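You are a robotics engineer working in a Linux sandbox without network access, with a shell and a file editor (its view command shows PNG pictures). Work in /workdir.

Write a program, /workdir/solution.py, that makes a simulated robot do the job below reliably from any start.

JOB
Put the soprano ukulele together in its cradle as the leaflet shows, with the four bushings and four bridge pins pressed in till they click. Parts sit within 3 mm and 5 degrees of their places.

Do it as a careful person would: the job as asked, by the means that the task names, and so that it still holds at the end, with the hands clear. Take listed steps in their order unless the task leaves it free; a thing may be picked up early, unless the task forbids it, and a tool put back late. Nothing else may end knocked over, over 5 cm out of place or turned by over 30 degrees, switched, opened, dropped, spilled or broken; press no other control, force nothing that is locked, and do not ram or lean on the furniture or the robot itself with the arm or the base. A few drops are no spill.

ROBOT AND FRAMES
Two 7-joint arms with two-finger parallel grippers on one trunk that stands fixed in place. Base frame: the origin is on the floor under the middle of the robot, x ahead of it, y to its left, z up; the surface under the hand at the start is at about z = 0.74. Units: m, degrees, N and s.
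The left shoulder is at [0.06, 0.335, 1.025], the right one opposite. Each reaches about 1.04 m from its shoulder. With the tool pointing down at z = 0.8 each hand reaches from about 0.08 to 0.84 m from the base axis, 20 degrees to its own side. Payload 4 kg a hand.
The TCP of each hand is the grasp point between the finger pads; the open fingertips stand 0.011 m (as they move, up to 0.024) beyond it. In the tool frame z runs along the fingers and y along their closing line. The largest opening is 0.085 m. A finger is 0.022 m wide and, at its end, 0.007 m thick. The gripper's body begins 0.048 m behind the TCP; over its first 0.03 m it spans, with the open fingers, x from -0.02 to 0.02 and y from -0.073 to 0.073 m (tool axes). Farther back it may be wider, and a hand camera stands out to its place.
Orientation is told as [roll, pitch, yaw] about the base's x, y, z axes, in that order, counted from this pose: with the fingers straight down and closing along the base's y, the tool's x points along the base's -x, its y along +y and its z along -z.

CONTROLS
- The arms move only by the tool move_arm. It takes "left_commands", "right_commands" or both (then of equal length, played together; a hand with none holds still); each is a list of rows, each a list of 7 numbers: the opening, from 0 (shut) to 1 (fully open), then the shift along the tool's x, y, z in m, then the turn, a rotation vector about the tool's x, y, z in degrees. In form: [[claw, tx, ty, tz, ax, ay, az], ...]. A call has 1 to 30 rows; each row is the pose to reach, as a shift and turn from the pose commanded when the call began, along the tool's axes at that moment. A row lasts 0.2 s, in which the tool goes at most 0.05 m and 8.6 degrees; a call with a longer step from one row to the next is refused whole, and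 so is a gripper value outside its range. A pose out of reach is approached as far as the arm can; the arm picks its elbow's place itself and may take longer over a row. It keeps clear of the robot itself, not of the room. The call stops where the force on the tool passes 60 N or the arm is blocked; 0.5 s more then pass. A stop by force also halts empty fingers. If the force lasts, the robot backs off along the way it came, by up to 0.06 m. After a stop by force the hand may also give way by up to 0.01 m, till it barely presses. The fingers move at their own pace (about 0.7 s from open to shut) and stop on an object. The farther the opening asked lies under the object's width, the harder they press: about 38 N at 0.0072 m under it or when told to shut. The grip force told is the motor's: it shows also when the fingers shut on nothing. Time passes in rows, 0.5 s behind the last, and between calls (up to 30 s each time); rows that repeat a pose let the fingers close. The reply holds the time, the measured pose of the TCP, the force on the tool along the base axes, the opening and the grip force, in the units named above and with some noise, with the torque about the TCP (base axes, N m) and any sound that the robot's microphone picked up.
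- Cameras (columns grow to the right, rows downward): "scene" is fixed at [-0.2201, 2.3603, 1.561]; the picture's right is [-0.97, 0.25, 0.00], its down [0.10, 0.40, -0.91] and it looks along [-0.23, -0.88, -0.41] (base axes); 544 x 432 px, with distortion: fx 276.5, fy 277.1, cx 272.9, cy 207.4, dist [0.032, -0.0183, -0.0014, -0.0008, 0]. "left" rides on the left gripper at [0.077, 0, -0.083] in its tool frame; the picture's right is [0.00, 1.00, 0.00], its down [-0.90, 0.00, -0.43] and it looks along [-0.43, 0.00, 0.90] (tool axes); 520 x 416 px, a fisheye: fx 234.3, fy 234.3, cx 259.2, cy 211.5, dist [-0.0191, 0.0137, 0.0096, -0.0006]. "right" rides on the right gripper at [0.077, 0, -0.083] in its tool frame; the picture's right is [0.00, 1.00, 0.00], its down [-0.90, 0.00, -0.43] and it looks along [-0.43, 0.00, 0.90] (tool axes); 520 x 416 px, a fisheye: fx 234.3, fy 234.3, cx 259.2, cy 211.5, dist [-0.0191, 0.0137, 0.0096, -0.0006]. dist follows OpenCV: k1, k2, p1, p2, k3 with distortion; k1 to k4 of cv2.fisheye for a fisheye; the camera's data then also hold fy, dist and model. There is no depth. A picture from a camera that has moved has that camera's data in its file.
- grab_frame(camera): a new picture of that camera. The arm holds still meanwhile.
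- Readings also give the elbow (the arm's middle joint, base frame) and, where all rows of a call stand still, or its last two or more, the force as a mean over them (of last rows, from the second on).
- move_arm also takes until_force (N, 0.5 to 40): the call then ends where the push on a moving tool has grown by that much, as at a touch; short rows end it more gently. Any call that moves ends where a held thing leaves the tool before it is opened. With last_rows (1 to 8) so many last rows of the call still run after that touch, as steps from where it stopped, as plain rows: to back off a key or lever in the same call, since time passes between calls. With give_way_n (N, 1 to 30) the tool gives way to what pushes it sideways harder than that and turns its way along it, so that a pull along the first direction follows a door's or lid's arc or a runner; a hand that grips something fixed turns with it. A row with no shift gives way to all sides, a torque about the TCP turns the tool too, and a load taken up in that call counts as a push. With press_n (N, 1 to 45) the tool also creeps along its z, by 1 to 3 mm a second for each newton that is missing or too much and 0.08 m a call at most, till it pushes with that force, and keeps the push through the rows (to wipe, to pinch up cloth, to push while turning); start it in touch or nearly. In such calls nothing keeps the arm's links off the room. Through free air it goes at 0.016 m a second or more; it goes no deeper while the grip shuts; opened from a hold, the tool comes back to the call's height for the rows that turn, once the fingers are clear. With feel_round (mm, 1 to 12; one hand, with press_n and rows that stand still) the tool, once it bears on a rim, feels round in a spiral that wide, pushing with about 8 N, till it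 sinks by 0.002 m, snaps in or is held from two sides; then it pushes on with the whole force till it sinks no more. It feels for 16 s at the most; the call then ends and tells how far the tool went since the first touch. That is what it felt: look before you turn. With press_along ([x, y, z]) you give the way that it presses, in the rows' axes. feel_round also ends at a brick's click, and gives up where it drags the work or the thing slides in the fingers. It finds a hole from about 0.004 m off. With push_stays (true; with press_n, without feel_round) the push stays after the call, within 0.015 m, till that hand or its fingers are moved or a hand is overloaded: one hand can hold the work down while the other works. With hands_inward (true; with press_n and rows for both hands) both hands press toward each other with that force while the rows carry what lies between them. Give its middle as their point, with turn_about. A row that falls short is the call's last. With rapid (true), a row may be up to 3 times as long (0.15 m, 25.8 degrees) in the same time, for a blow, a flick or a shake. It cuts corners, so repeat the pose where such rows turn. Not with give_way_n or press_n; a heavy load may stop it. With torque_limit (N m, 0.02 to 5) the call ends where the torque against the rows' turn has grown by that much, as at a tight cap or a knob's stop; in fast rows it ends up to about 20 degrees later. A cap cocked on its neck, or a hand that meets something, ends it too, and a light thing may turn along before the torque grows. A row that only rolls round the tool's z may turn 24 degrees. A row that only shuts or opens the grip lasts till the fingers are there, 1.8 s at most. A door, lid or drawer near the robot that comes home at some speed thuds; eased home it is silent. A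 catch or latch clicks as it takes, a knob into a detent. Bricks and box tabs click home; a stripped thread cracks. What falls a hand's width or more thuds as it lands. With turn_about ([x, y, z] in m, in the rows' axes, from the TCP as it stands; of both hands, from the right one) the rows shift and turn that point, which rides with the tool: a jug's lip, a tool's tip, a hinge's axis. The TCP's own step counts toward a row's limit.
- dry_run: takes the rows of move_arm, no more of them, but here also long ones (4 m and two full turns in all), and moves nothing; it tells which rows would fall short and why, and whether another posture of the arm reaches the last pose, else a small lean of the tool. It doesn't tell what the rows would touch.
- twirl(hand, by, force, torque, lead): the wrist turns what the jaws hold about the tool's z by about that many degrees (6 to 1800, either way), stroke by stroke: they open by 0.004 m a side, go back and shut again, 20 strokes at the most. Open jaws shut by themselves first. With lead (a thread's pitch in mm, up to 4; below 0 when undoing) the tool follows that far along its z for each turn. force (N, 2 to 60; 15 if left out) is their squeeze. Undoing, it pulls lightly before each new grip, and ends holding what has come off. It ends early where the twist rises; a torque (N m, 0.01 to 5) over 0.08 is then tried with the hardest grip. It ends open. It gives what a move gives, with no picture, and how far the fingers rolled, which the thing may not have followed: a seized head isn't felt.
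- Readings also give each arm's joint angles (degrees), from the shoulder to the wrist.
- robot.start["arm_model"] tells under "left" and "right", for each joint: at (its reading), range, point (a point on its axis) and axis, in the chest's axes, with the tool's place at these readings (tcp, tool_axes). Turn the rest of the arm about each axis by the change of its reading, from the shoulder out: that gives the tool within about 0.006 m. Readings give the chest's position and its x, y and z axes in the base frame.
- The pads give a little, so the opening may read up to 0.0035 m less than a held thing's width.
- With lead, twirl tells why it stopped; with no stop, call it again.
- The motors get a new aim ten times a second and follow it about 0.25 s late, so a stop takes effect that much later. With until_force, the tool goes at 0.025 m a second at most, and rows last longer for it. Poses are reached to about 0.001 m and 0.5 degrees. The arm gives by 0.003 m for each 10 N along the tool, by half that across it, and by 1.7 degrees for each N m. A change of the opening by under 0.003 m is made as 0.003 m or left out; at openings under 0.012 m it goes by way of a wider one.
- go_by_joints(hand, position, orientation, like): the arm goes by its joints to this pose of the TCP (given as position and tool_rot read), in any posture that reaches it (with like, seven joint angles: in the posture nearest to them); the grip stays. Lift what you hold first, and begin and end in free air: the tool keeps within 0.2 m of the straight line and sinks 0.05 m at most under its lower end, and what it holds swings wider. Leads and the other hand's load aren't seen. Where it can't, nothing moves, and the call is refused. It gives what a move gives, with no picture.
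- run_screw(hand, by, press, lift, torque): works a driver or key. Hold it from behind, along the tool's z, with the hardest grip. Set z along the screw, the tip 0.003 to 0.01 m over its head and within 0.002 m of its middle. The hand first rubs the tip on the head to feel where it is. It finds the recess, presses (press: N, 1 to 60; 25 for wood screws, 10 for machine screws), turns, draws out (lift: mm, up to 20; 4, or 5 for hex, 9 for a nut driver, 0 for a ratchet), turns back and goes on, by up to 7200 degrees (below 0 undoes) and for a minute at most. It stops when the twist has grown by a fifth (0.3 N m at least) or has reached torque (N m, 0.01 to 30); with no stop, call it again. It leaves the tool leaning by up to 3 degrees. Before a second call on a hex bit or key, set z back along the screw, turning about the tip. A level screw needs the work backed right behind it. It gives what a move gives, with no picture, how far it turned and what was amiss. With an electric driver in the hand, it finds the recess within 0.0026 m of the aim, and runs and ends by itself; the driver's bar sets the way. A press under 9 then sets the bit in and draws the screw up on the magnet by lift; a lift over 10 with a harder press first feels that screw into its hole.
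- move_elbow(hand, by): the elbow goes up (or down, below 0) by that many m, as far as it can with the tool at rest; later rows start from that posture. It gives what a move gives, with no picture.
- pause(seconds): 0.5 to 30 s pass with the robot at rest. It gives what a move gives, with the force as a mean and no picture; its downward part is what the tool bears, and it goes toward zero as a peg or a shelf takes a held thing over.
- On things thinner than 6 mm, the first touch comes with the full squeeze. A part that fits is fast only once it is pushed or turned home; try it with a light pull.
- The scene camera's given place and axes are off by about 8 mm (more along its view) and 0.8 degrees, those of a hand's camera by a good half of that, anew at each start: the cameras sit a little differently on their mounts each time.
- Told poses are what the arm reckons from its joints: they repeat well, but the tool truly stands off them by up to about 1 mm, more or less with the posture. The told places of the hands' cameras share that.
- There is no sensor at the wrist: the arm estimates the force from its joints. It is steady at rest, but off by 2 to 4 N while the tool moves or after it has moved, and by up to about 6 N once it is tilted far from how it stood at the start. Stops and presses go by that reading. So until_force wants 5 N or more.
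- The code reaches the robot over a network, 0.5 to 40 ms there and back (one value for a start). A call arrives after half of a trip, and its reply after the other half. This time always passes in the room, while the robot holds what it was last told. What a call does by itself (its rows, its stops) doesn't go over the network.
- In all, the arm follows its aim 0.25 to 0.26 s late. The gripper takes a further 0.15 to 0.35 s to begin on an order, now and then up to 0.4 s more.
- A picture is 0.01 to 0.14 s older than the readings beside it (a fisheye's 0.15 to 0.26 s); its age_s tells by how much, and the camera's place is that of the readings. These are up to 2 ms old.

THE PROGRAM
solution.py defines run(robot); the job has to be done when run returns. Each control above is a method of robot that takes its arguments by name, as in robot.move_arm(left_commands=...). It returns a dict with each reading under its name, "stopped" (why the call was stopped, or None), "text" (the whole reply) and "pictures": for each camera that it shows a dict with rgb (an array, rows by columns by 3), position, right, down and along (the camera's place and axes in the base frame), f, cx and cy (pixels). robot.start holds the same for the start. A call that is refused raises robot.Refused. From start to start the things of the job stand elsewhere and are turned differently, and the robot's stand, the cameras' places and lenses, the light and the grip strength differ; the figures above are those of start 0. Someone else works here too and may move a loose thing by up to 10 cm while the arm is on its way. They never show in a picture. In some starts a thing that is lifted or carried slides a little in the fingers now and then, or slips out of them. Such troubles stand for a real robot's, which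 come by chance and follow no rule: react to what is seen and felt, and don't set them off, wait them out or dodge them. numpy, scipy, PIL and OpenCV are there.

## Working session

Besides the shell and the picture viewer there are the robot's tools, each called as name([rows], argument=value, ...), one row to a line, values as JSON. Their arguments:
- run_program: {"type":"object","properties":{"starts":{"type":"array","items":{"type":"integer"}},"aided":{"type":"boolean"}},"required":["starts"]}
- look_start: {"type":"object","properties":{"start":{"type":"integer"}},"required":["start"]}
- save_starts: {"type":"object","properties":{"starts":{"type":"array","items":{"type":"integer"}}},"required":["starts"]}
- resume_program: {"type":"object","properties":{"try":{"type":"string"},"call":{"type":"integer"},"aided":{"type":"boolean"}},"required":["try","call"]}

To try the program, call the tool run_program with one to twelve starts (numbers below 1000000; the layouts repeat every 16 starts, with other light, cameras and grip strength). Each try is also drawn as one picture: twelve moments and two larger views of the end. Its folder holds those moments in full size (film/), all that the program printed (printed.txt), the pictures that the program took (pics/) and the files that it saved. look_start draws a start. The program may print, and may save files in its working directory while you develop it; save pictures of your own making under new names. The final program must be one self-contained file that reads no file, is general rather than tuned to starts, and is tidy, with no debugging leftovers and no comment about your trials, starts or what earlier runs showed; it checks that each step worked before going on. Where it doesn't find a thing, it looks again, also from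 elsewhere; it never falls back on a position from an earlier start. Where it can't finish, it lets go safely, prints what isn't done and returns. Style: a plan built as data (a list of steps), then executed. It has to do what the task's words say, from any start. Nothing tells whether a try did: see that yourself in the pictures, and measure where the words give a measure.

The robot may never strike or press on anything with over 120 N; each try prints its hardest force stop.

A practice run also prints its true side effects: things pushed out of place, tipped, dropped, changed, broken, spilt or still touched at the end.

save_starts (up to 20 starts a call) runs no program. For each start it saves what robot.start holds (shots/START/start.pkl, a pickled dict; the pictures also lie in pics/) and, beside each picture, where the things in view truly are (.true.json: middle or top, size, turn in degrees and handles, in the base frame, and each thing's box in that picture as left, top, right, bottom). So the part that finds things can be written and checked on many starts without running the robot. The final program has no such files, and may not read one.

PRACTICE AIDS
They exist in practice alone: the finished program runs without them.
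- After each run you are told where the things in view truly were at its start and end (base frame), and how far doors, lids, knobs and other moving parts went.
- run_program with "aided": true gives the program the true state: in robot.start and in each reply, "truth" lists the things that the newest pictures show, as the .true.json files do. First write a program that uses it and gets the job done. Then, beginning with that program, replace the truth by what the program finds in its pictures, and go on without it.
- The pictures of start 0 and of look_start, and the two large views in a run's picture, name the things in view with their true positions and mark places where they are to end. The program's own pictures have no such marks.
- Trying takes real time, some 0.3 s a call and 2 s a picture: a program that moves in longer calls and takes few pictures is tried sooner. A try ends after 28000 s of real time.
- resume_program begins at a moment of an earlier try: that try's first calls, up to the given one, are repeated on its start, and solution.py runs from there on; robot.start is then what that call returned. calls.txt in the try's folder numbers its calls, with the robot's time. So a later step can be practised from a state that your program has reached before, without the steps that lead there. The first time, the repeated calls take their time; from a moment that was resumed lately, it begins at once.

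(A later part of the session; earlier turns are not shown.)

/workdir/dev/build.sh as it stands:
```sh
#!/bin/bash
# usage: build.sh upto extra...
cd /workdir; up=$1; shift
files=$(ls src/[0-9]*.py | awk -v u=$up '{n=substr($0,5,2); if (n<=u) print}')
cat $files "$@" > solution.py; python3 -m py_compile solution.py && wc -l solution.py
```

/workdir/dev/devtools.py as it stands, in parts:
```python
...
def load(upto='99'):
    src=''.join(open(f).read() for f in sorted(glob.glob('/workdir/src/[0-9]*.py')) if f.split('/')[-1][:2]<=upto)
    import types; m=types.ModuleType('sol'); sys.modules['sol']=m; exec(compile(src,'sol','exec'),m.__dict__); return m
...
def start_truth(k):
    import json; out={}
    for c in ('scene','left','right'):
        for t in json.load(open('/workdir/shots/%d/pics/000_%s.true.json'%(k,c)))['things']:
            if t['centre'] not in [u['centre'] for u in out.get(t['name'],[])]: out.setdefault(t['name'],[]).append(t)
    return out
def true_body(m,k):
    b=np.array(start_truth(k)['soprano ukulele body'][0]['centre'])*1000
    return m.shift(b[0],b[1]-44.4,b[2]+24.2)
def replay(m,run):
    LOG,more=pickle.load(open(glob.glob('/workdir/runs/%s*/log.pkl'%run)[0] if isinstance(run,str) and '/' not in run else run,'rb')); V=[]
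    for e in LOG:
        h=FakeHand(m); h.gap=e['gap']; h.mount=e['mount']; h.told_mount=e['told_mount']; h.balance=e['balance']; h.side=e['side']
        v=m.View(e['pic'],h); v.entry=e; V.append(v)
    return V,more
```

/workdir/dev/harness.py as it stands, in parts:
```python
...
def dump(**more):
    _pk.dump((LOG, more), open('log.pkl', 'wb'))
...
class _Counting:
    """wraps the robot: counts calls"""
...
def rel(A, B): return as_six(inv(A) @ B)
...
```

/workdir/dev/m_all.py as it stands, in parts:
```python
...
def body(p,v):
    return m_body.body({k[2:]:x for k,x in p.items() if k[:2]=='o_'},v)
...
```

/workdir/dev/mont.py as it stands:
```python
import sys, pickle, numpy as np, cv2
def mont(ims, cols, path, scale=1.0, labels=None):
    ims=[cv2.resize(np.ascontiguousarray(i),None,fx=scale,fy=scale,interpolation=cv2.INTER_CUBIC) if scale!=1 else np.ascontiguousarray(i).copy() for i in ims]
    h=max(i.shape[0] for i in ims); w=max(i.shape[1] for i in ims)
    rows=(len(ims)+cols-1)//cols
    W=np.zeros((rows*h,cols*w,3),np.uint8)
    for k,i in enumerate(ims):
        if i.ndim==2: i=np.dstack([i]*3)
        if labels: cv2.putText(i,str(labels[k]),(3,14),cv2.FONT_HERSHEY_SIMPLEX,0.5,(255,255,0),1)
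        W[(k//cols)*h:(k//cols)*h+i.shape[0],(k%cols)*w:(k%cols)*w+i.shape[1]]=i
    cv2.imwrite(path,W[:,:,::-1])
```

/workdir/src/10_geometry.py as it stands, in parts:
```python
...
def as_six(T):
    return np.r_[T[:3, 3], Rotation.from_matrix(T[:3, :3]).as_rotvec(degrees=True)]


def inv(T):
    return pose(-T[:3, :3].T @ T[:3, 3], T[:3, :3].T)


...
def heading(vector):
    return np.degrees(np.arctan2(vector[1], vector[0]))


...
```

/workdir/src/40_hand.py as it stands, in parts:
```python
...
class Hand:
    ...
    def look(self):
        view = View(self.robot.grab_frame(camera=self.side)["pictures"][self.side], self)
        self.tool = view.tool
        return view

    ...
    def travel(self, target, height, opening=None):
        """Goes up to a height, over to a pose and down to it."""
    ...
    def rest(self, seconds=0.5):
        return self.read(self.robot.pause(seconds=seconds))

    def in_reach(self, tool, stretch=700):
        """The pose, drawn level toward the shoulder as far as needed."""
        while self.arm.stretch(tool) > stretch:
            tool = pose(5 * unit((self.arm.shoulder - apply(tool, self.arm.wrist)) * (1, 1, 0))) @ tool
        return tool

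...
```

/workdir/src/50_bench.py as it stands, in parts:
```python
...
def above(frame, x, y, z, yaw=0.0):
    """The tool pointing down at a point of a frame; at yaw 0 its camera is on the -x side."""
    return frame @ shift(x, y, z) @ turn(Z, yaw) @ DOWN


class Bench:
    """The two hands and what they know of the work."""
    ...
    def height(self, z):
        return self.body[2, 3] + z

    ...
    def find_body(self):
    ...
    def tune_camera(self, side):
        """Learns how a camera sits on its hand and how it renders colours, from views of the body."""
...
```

View /workdir/v/a.png

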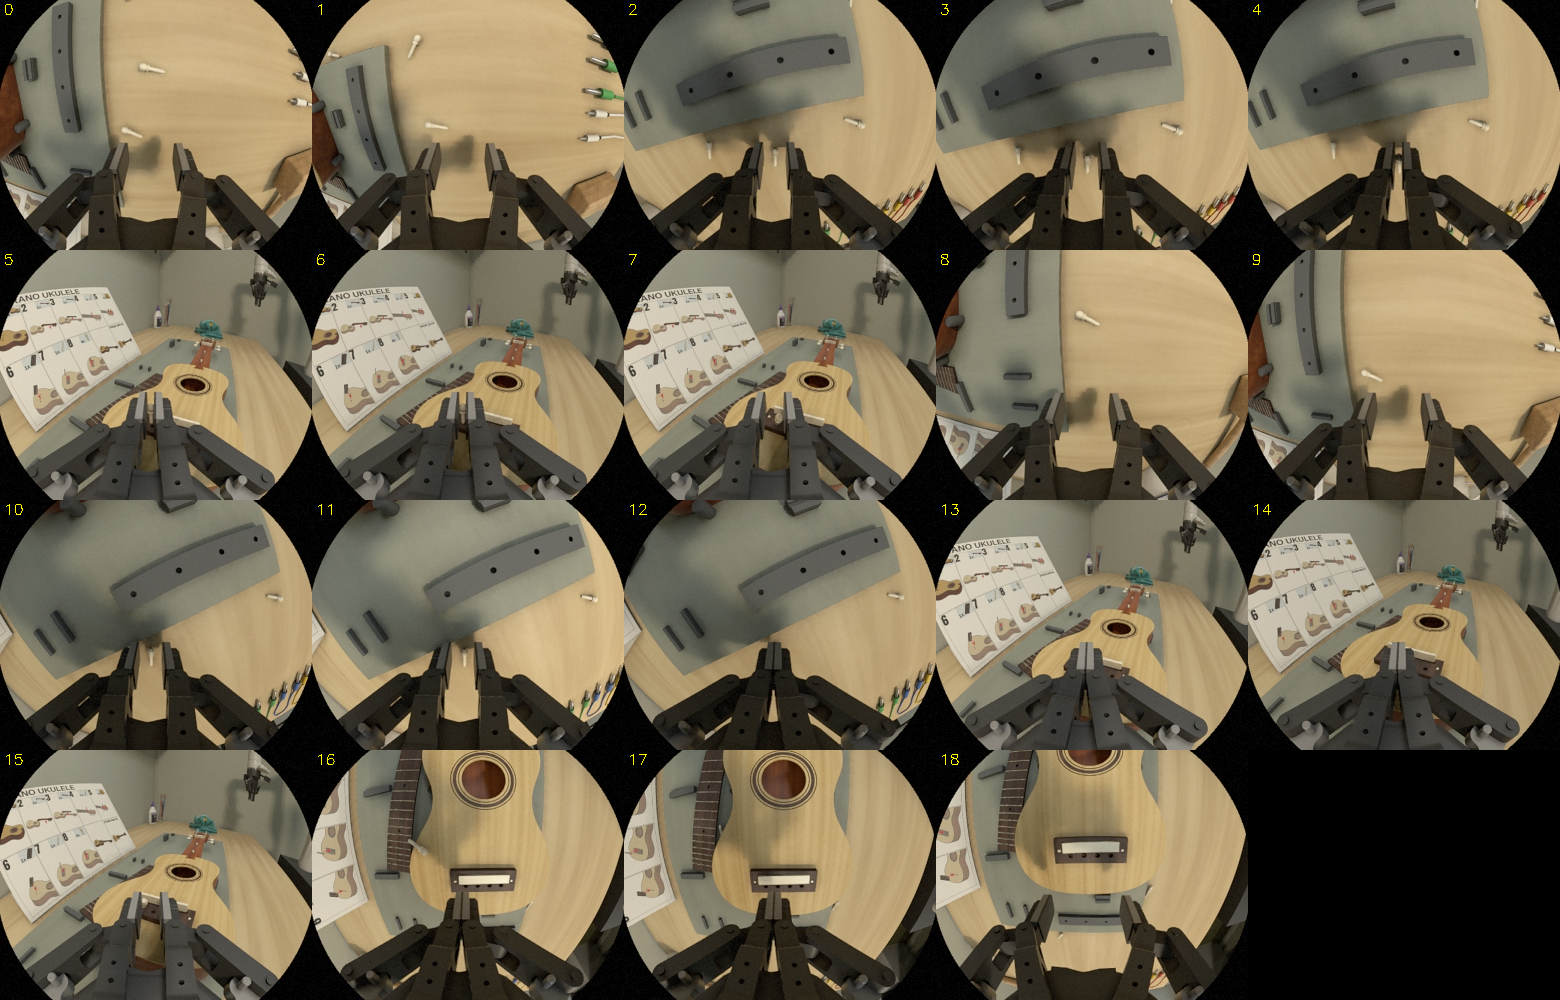

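```bash
cd /workdir; python3 - <<'E'
import sys; sys.path.insert(0,'dev')
from devtools import *
m=load(); V,more=replay(m,'016')
ims=[]
for k in (4,5,6,7):
    v=V[k]; im=(255*np.clip(v.rgb[225:345,210:300]/200,0,1)**0.55).astype(np.uint8); ims.append(im)
mont(ims,4,'v/a.png',4.4)
E
```

```text
(no output)
```

View /workdir/v/a.png

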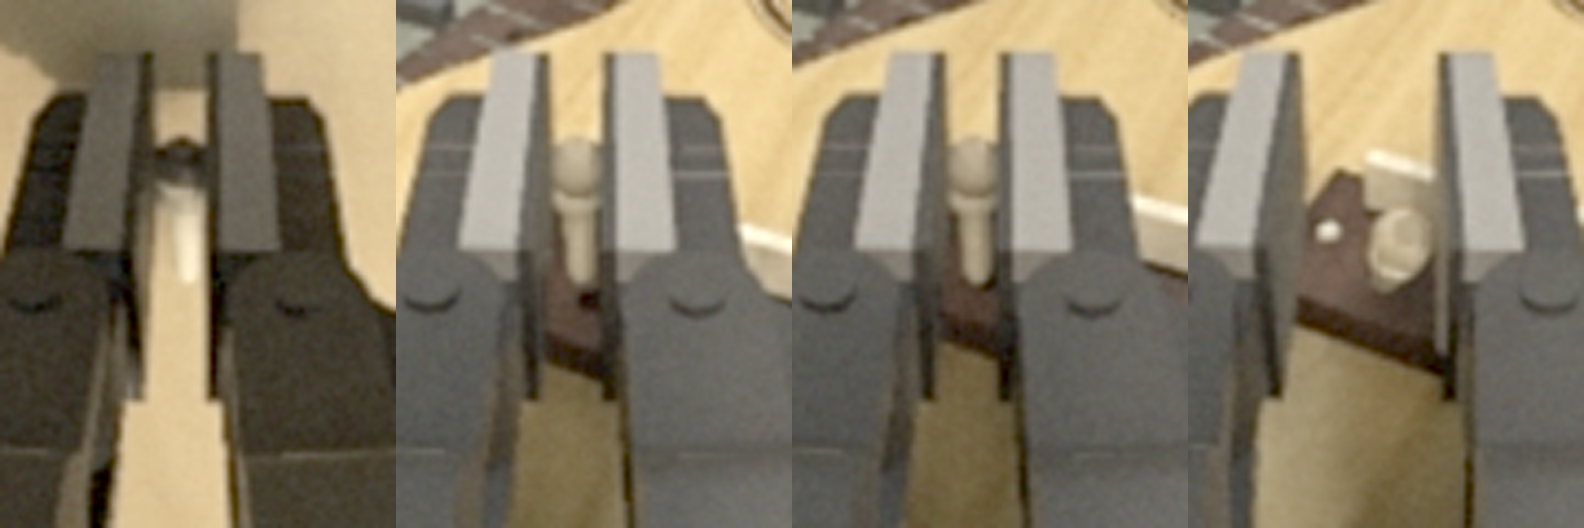

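```bash
cd /workdir; python3 - <<'E'
import sys; sys.path.insert(0,'dev')
from devtools import *
m=load()
for k in range(16):
    T=start_truth(k); B=true_body(m,k); b=B[:3,3]
    wb=np.array(T['ukulele workboard'][0]['centre'])*1000-b
    print(k,b[:2].round(),'board',wb.round(),[((np.array(t['centre'])*1000-b).round().astype(int).tolist()) for t in T.get('bridge pin',[])])
print(T['ukulele workboard'][0]); print(T['bridge pin'][0]); print(T['bone saddle'][0]); print(T['bone nut'][0]); print(T['tuner bushing'][0]);print(T['bridge'][0]);print(T['fretboard'][0]);print(T['ukulele neck'][0])
print(sorted({n for k in range(16) for n in start_truth(k)}))
E
ls v shots
```

```text
0 [583.  61.] board [ 52. -91. -41.] []
1 [633.  11.] board [ 52. -91. -41.] [[-129, 278, -65], [-123, 233, -65], [-21, 274, -52]]
shots:
0
1
10
11
12
13
14
15
2
3
4
5
6
7
8
9

v:
a.png
a1.png
a2.png
a3.png
b.pngTraceback (most recent call last):
  File "<stdin>", line 6, in <module>
KeyError: 'ukulele workboard'
```

```bash
cd /workdir; python3 - <<'E'
import sys; sys.path.insert(0,'dev')
from devtools import *
m=load()
for k in range(16):
    T=start_truth(k); B=true_body(m,k); b=B[:3,3]
    print(k,b[:2].round(),[((np.array(t['centre'])*1000-b).round().astype(int).tolist()) for t in T.get('bridge pin',[])])
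T=start_truth(14)
for n in T: print(T[n][0])
print(sorted({n for k in range(16) for n in start_truth(k)}))
E
```

```text
0 [583.  61.] []
1 [633.  11.] [[-129, 278, -65], [-123, 233, -65], [-21, 274, -52]]
2 [633.  61.] [[-121, 195, -65]]
3 [583.  61.] []
4 [583.  61.] [[-108, 292, -65], [-116, 263, -65], [-59, 336, -65]]
5 [633. 161.] [[-131, 230, -65], [-135, 290, -65], [-105, 274, -65]]
6 [583.  11.] [[-120, 194, -65], [-139, 223, -65]]
7 [633. 111.] [[-141, 163, -65]]
8 [633. 111.] [[-89, 322, -65], [-104, 301, -65]]
9 [583.  61.] [[-49, 307, -65], [-115, 269, -65], [-112, 323, -65]]
10 [583.  61.] [[-128, 169, -65], [-11, 275, -52]]
11 [583.  61.] []
12 [583. 161.] [[-92, 305, -65], [-139, 270, -65], [-90, 271, -52]]
13 [633.  11.] [[-74, 296, -65], [-77, 236, -52], [-122, 168, -65]]
14 [633. 111.] [[-92, 318, -65], [-107, 198, -65]]
15 [633. 111.] [[-129, 218, -65], [-53, 222, -52]]
{'name': 'ukulele neck', 'centre': [0.778, -0.125, 0.779], 'size': [0.285, 0.095, 0.052], 'yaw': -90.0, 'tilt': 0, 'foot_top_z': [0.753, 0.805], 'box': [82, 85, 107, 110]}
{'name': 'fretboard', 'centre': [0.785, 0.171, 0.765], 'size': [0.211, 0.044, 0.005], 'yaw': -90.0, 'tilt': 0, 'foot_top_z': [0.763, 0.768], 'box': [65, 112, 85, 131]}
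{'name': 'bone nut', 'centre': [0.775, -0.315, 0.766], 'size': [0.005, 0.034, 0.011], 'yaw': -90.0, 'tilt': 0, 'foot_top_z': [0.761, 0.772]}
{'name': 'bridge', 'centre': [0.77, 0.35, 0.765], 'size': [0.026, 0.072, 0.008], 'yaw': -90.0, 'tilt': 0, 'foot_top_z': [0.761, 0.769], 'box': [58, 136, 72, 141]}
{'name': 'bone saddle', 'centre': [0.61, 0.31, 0.766], 'size': [0.003, 0.054, 0.01], 'yaw': -90.0, 'tilt': 0, 'foot_top_z': [0.761, 0.771]}
{'name': 'bridge pin', 'centre': [0.541, 0.429, 0.743], 'size': [0.007, 0.007, 0.025], 'yaw': -96.0, 'tilt': 83, 'foot_top_z': [0.737, 0.749]}
{'name': 'tuner bushing', 'centre': [0.58, -0.28, 0.764], 'size': [0.012, 0.012, 0.007], 'yaw': -90.0, 'tilt': 0, 'foot_top_z': [0.761, 0.768]}
{'name': 'soprano ukulele body', 'centre': [0.633, 0.155, 0.784], 'size': [0.234, 0.169, 0.063], 'yaw': -90.0, 'tilt': 0, 'foot_top_z': [0.753, 0.816], 'box': [80, 105, 115, 134]}
{'name': 'ukulele workboard', 'centre': [0.685, 0.02, 0.767], 'size': [0.76, 0.3, 0.054], 'yaw': -90.0, 'tilt': 0, 'foot_top_z': [0.74, 0.794], 'box': [51, 82, 141, 149]}
['bone nut', 'bone saddle', 'bridge', 'bridge pin', 'fretboard', 'soprano ukulele body', 'tuner bushing', 'ukulele neck', 'ukulele workboard']
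```

```bash
cd /workdir; cat > dev/e13.py <<'E'
def run(robot):
    robot = _Counting(robot)
    b = Bench(robot); bodies = {}
    try:
        b.find_body()
        for side, sign, ys in (("right", -1, (-140, -400)), ("left", 1, (110, 330))):
            b.tune_camera(side); h = b.hands[side]; bodies[side] = b.body
            print(side, as_six(inv(h.told_mount) @ h.mount), h.balance, b.body[:3, 3], heading(b.body[:, 0]))
            for x, y, yaw in ((50, ys[0], 180), (50, ys[1], 180), (-40, ys[1], 0), (-40, ys[0], 0)):
                T = h.in_reach(above(b.body, x, y, 110, sign * yaw))
                h.travel(T, b.height(110), 85); h.rest(); v = h.look(); v.entry['survey'] = True
                print(side, rel(b.body, T)[:3], h.joints)
    finally:
        dump(body=b.body, bodies=bodies)
E
dev/build.sh 50 dev/harness.py dev/e13.py
```

```text
813 solution.py
```

run_program(starts=[0,2,5,8], aided=true)

```text
start 0: the program ran to its end; ended at 94 s after 71 calls; force stops 0; side effects: none; picture: runs/017_start0/film.png
truly, at the start (base frame, m): ukulele neck middle [0.64, -0.124, 0.77], turned -175.0 degrees; fretboard middle [0.735, 0.12, 0.765], turned -90.0 degrees; bone nut middle [0.725, -0.365, 0.766], turned -90.0 degrees; bridge middle [0.72, 0.3, 0.765], turned -90.0 degrees; bone saddle middle [0.56, 0.26, 0.766], turned -90.0 degrees; tuner bushing middle [0.53, -0.33, 0.764], turned -90.0 degrees; tuner bushing middle [0.56, -0.375, 0.764], turned -90.0 degrees; tuner bushing middle [0.59, -0.33, 0.764], turned -90.0 degrees; tuner bushing middle [0.62, -0.375, 0.764], turned -90.0 degrees; soprano ukulele body middle [0.583, 0.105, 0.784], turned -90.0 degrees; ukulele workboard middle [0.635, -0.03, 0.767], turned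 -90.0 degrees
truly, at the end (base frame, m): ukulele neck middle [0.64, -0.124, 0.77], turned -175.0 degrees; fretboard middle [0.735, 0.12, 0.765], turned -90.0 degrees; bone nut middle [0.725, -0.365, 0.766], turned -90.0 degrees; bridge middle [0.72, 0.3, 0.765], turned -90.0 degrees; bone saddle middle [0.56, 0.26, 0.766], turned -90.0 degrees; bridge pin middle [0.533, 0.374, 0.743], turned -163.0 degrees; bridge pin middle [0.466, 0.342, 0.743], turned 66.0 degrees; bridge pin middle [0.46, 0.261, 0.743], turned 117.0 degrees; tuner bushing middle [0.53, -0.33, 0.764], turned -90.0 degrees; tuner bushing middle [0.56, -0.375, 0.764], turned -90.0 degrees; tuner bushing middle [0.59, -0.33, 0.764], turned -90.0 degrees; tuner bushing middle [0.62, -0.375, 0.764], turned -90.0 degrees; soprano ukulele body middle [0.583, 0.105, 0.784], turned -90.0 degrees; ukulele workboard middle [0.635, -0.03, 0.767], turned -90.0 degrees; teal t-shirt middle [0.608, -0.681, 0.772], its own corners (two of the hem, then the upper outer ends) [[0.529, -0.685, 0.741], [0.601, -0.677, 0.741], [0.657, -0.779, 0.741], [0.553, -0.604, 0.741]], the middle of its top edge [0.692, -0.703, 0.745], 20% lying open; ukulele leaflet middle [0.91, 0.0, 0.873], turned -92.0 degrees
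right [-1.9  -2.94 -6.46  0.04  0.08 -0.11] [0.97 1.04 1.12] [582.82  61.61 807.28] 0.018700920514461625
right [  50. -140.  110.] [ 21.7  49.6  -4.4  53.4   3.4  77.1 -25.4]
right [  50. -400.  110.] [-3.3 41.9 -4.4 68.8  3.1 69.4 -1.2]
right [ -40. -400.  110.] [-31.3  40.7 -51.9  89.1  34.1  67.  152.5]
right [ -40. -140.  110.] [  3.2  46.3 -47.6  75.5  34.1  72.4 128.3]
left [ 0.24  0.54 -0.62  0.1   0.02  0.02] [1.07 1.16 1.24] [583.59  61.32 807.18] 0.08131912546303736
left [ 50. 110. 110.] [ 25.6  45.   21.1  64.6 -15.2  72.7  -5.6]
left [ 50. 330. 110.] [  4.7  42.7  21.4  69.2 -14.9  70.7  16.2]
left [-40. 330. 110.] [-26.5  34.7 -30.9  88.7  19.5  62.1 170.5]
left [-40. 110. 110.] [ -2.1  38.3 -34.6  83.7  22.6  65.2 143.8]

start 2: the program ran to its end; ended at 94 s after 71 calls; force stops 0; side effects: none; picture: runs/017_start2/film.png
truly, at the start (base frame, m): ukulele neck middle [0.705, -0.191, 0.77], turned -1.0 degrees; fretboard middle [0.785, 0.121, 0.765], turned -90.0 degrees; bone nut middle [0.775, -0.365, 0.766], turned -90.0 degrees; bridge middle [0.77, 0.3, 0.765], turned -90.0 degrees; bone saddle middle [0.61, 0.26, 0.766], turned -90.0 degrees; bridge pin middle [0.512, 0.256, 0.743], turned -19.0 degrees; soprano ukulele body middle [0.633, 0.105, 0.784], turned -90.0 degrees
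truly, at the end (base frame, m): ukulele neck middle [0.705, -0.191, 0.77], turned -1.0 degrees; fretboard middle [0.785, 0.121, 0.765], turned -90.0 degrees; bone nut middle [0.775, -0.365, 0.766], turned -90.0 degrees; bridge middle [0.77, 0.3, 0.765], turned -90.0 degrees; bone saddle middle [0.61, 0.26, 0.766], turned -90.0 degrees; bridge pin middle [0.512, 0.256, 0.743], turned -19.0 degrees; bridge pin middle [0.546, 0.241, 0.756], turned 123.0 degrees; bridge pin middle [0.561, 0.367, 0.743], turned 103.0 degrees; tuner bushing middle [0.58, -0.33, 0.764], turned -90.0 degrees; tuner bushing middle [0.61, -0.375, 0.764], turned -90.0 degrees; tuner bushing middle [0.64, -0.33, 0.764], turned -90.0 degrees; tuner bushing middle [0.67, -0.375, 0.764], turned -90.0 degrees; soprano ukulele body middle [0.633, 0.105, 0.784], turned -90.0 degrees; ukulele workboard middle [0.685, -0.03, 0.767], turned -90.0 degrees; teal t-shirt middle [0.658, -0.68, 0.772], its own corners (two of the hem, then the upper outer ends) [[0.579, -0.685, 0.741], [0.651, -0.676, 0.741], [0.708, -0.779, 0.741], [0.604, -0.604, 0.741]], the middle of its top edge [0.742, -0.703, 0.745], 20% lying open; ukulele leaflet middle [0.968, -0.012, 0.873], turned -89.0 degrees
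right [ 0.1  -1.7   4.37  0.17 -0.25 -0.12] [0.97 0.94 0.93] [632.44  61.57 808.23] 0.1482972201763666
right [  40.73 -143.76  110.  ] [ 15.   58.2 -24.1  38.6  20.3  86.  -29.7]
right [  50. -400.  110.] [-10.8  51.6 -25.5  53.5  20.2  78.5  -9.7]
right [ -40. -400.  110.] [-31.6  52.9 -65.6  77.5  47.9  79.1 146.9]
right [ -40. -140.  110.] [  0.9  56.8 -61.3  63.7  47.5  83.  127. ]
left [ 6.71  2.52  2.22 -0.43  0.59  0.4 ] [0.71 0.71 0.69] [632.63  62.1  807.58] -0.011999201953963184
left [ 50. 110. 110.] [ 22.2  53.   22.2  48.2 -17.7  81.4  -5.7]
left [ 50. 330. 110.] [  2.5  50.   20.6  54.1 -15.9  78.2  14.4]
left [-40. 330. 110.] [-22.5  40.1 -28.6  77.7  19.5  66.9 172. ]
left [-40. 110. 110.] [  0.   43.7 -32.1  72.4  22.9  70.5 147.3]

start 5: the program ran to its end; ended at 104 s after 72 calls; force stops 0; side effects: none; picture: runs/017_start5/film.png
truly, at the start (base frame, m): ukulele neck middle [0.801, -0.105, 0.77], turned 90.0 degrees; fretboard middle [0.785, 0.221, 0.765], turned -90.0 degrees; bone nut middle [0.775, -0.265, 0.766], turned -90.0 degrees; bridge middle [0.77, 0.4, 0.765], turned -90.0 degrees; bone saddle middle [0.61, 0.36, 0.766], turned -90.0 degrees; bridge pin middle [0.502, 0.391, 0.743], turned 90.0 degrees; bridge pin middle [0.498, 0.451, 0.743], turned -144.0 degrees; bridge pin middle [0.528, 0.435, 0.743], turned 158.0 degrees; tuner bushing middle [0.58, -0.23, 0.764], turned -90.0 degrees; tuner bushing middle [0.61, -0.275, 0.764], turned -90.0 degrees; soprano ukulele body middle [0.633, 0.205, 0.784], turned -90.0 degrees; ukulele workboard middle [0.685, 0.07, 0.767], turned -90.0 degrees
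truly, at the end (base frame, m): ukulele neck middle [0.801, -0.105, 0.77], turned 90.0 degrees; fretboard middle [0.785, 0.221, 0.765], turned -90.0 degrees; bone nut middle [0.775, -0.265, 0.766], turned -90.0 degrees; bridge middle [0.77, 0.4, 0.765], turned -90.0 degrees; bone saddle middle [0.61, 0.36, 0.766], turned -90.0 degrees; bridge pin middle [0.502, 0.391, 0.743], turned 90.0 degrees; bridge pin middle [0.498, 0.451, 0.743], turned -144.0 degrees; bridge pin middle [0.528, 0.435, 0.743], turned 158.0 degrees; bridge pin middle [0.715, 0.346, 0.756], turned 99.0 degrees; tuner bushing middle [0.58, -0.23, 0.764], turned -90.0 degrees; tuner bushing middle [0.61, -0.275, 0.764], turned -90.0 degrees; tuner bushing middle [0.64, -0.23, 0.764], turned -90.0 degrees; tuner bushing middle [0.67, -0.275, 0.764], turned -90.0 degrees; soprano ukulele body middle [0.633, 0.205, 0.784], turned -90.0 degrees; ukulele workboard middle [0.685, 0.07, 0.767], turned -90.0 degrees; teal t-shirt middle [0.658, -0.58, 0.772], its own corners (two of the hem, then the upper outer ends) [[0.579, -0.585, 0.741], [0.651, -0.576, 0.741], [0.708, -0.679, 0.741], [0.603, -0.504, 0.741]], the middle of its top edge [0.742, -0.603, 0.745], 20% lying open
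right [-3.41  0.28 11.32 -0.12  0.02  0.12] [0.73 0.73 0.69] [632.09 161.06 808.31] 0.08580493499891693
right [   6.6  -164.82  110.  ] [ 30.8  56.6   4.5  38.5  -3.5  85.  -28. ]
right [  50. -400.  110.] [ 9.7 50.4  3.7 51.6 -2.7 78.5 -6.7]
right [ -40. -400.  110.] [-11.5  43.4 -39.9  76.7  28.   69.5 149.8]
right [ -40. -140.  110.] [ 21.   55.9 -36.   48.3  29.3  82.9 132.7]
left [-1.62  1.42  3.25  0.06  0.27 -0.19] [0.78 0.79 0.77] [632.62 162.8  807.56] 0.050865426528891575
left [ 50. 110. 110.] [ -3.9  51.4 -23.3  53.3  18.6  78.2 -15.1]
left [ 50. 330. 110.] [-22.2  54.  -21.8  47.3  17.8  81.    6.2]
left [-40. 330. 110.] [  -8.1   39.6   16.5   74.3  -11.2   67.5 -154.9]
left [-40. 110. 110.] [-25.   54.5 -68.3  77.1  50.1  80.6 138.2]

start 8: the program ran to its end; ended at 95 s after 71 calls; force stops 0; side effects: none; picture: runs/017_start8/film.png
truly, at the start (base frame, m): ukulele neck middle [0.778, -0.125, 0.779], turned -90.0 degrees; fretboard middle [0.785, 0.171, 0.765], turned -90.0 degrees; bone nut middle [0.775, -0.315, 0.766], turned -90.0 degrees; bridge middle [0.77, 0.35, 0.765], turned -90.0 degrees; bone saddle middle [0.61, 0.31, 0.766], turned -90.0 degrees; bridge pin middle [0.544, 0.433, 0.743], turned 89.0 degrees; bridge pin middle [0.529, 0.412, 0.743], turned 2.0 degrees; tuner bushing middle [0.58, -0.28, 0.764], turned -90.0 degrees; tuner bushing middle [0.61, -0.325, 0.764], turned -90.0 degrees; tuner bushing middle [0.64, -0.28, 0.764], turned -90.0 degrees; tuner bushing middle [0.67, -0.325, 0.764], turned -90.0 degrees; soprano ukulele body middle [0.633, 0.155, 0.784], turned -90.0 degrees; ukulele workboard middle [0.685, 0.02, 0.767], turned -90.0 degrees
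truly, at the end (base frame, m): ukulele neck middle [0.778, -0.125, 0.779], turned -90.0 degrees; fretboard middle [0.785, 0.171, 0.765], turned -90.0 degrees; bone nut middle [0.775, -0.315, 0.766], turned -90.0 degrees; bridge middle [0.77, 0.35, 0.765], turned -90.0 degrees; bone saddle middle [0.61, 0.31, 0.766], turned -90.0 degrees; bridge pin middle [0.616, 0.021, 0.756], turned 90.0 degrees; bridge pin middle [0.544, 0.433, 0.743], turned 89.0 degrees; bridge pin middle [0.529, 0.412, 0.743], turned 2.0 degrees; tuner bushing middle [0.58, -0.28, 0.764], turned -90.0 degrees; tuner bushing middle [0.61, -0.325, 0.764], turned -90.0 degrees; tuner bushing middle [0.64, -0.28, 0.764], turned -90.0 degrees; tuner bushing middle [0.67, -0.325, 0.764], turned -90.0 degrees; soprano ukulele body middle [0.633, 0.155, 0.784], turned -90.0 degrees; ukulele workboard middle [0.685, 0.02, 0.767], turned -90.0 degrees; teal t-shirt middle [0.658, -0.63, 0.772], its own corners (two of the hem, then the upper outer ends) [[0.579, -0.635, 0.741], [0.651, -0.626, 0.741], [0.708, -0.729, 0.741], [0.603, -0.554, 0.741]], the middle of its top edge [0.742, -0.653, 0.745], 20% lying open; ukulele leaflet middle [0.948, 0.026, 0.873], turned -90.0 degrees
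right [-1.02  7.38 -1.49 -0.61  0.44  0.06] [0.75 0.76 0.79] [631.57 111.42 807.91] 0.06263278732125742
right [  27.57 -151.03  110.  ] [ 26.5  57.1   2.2  37.6  -1.5  85.3 -25.2]
right [  50. -400.  110.] [ 4.3 49.   1.4 54.4 -1.  76.5 -3. ]
right [ -40. -400.  110.] [-17.8  43.5 -42.1  77.8  29.8  69.8 153.3]
right [ -40. -140.  110.] [ 13.8  52.4 -38.9  57.4  30.4  79.  133.8]
left [-0.39  0.49 -0.34 -0.4  -0.08 -0.07] [0.88 0.89 0.92] [632.98 111.87 807.48] 0.03201047235454497
left [ 50. 110. 110.] [11.1 50.4  3.4 51.6 -2.8 78.  -8.4]
left [ 50. 330. 110.] [-8.6 50.3  3.3 51.9 -2.2 77.7 11.1]
left [-40. 330. 110.] [-32.8  43.9 -40.2  76.   28.5  69.9 170.9]
left [-40. 110. 110.] [ -9.4  44.  -39.7  75.5  27.6  70.3 148.4]
```

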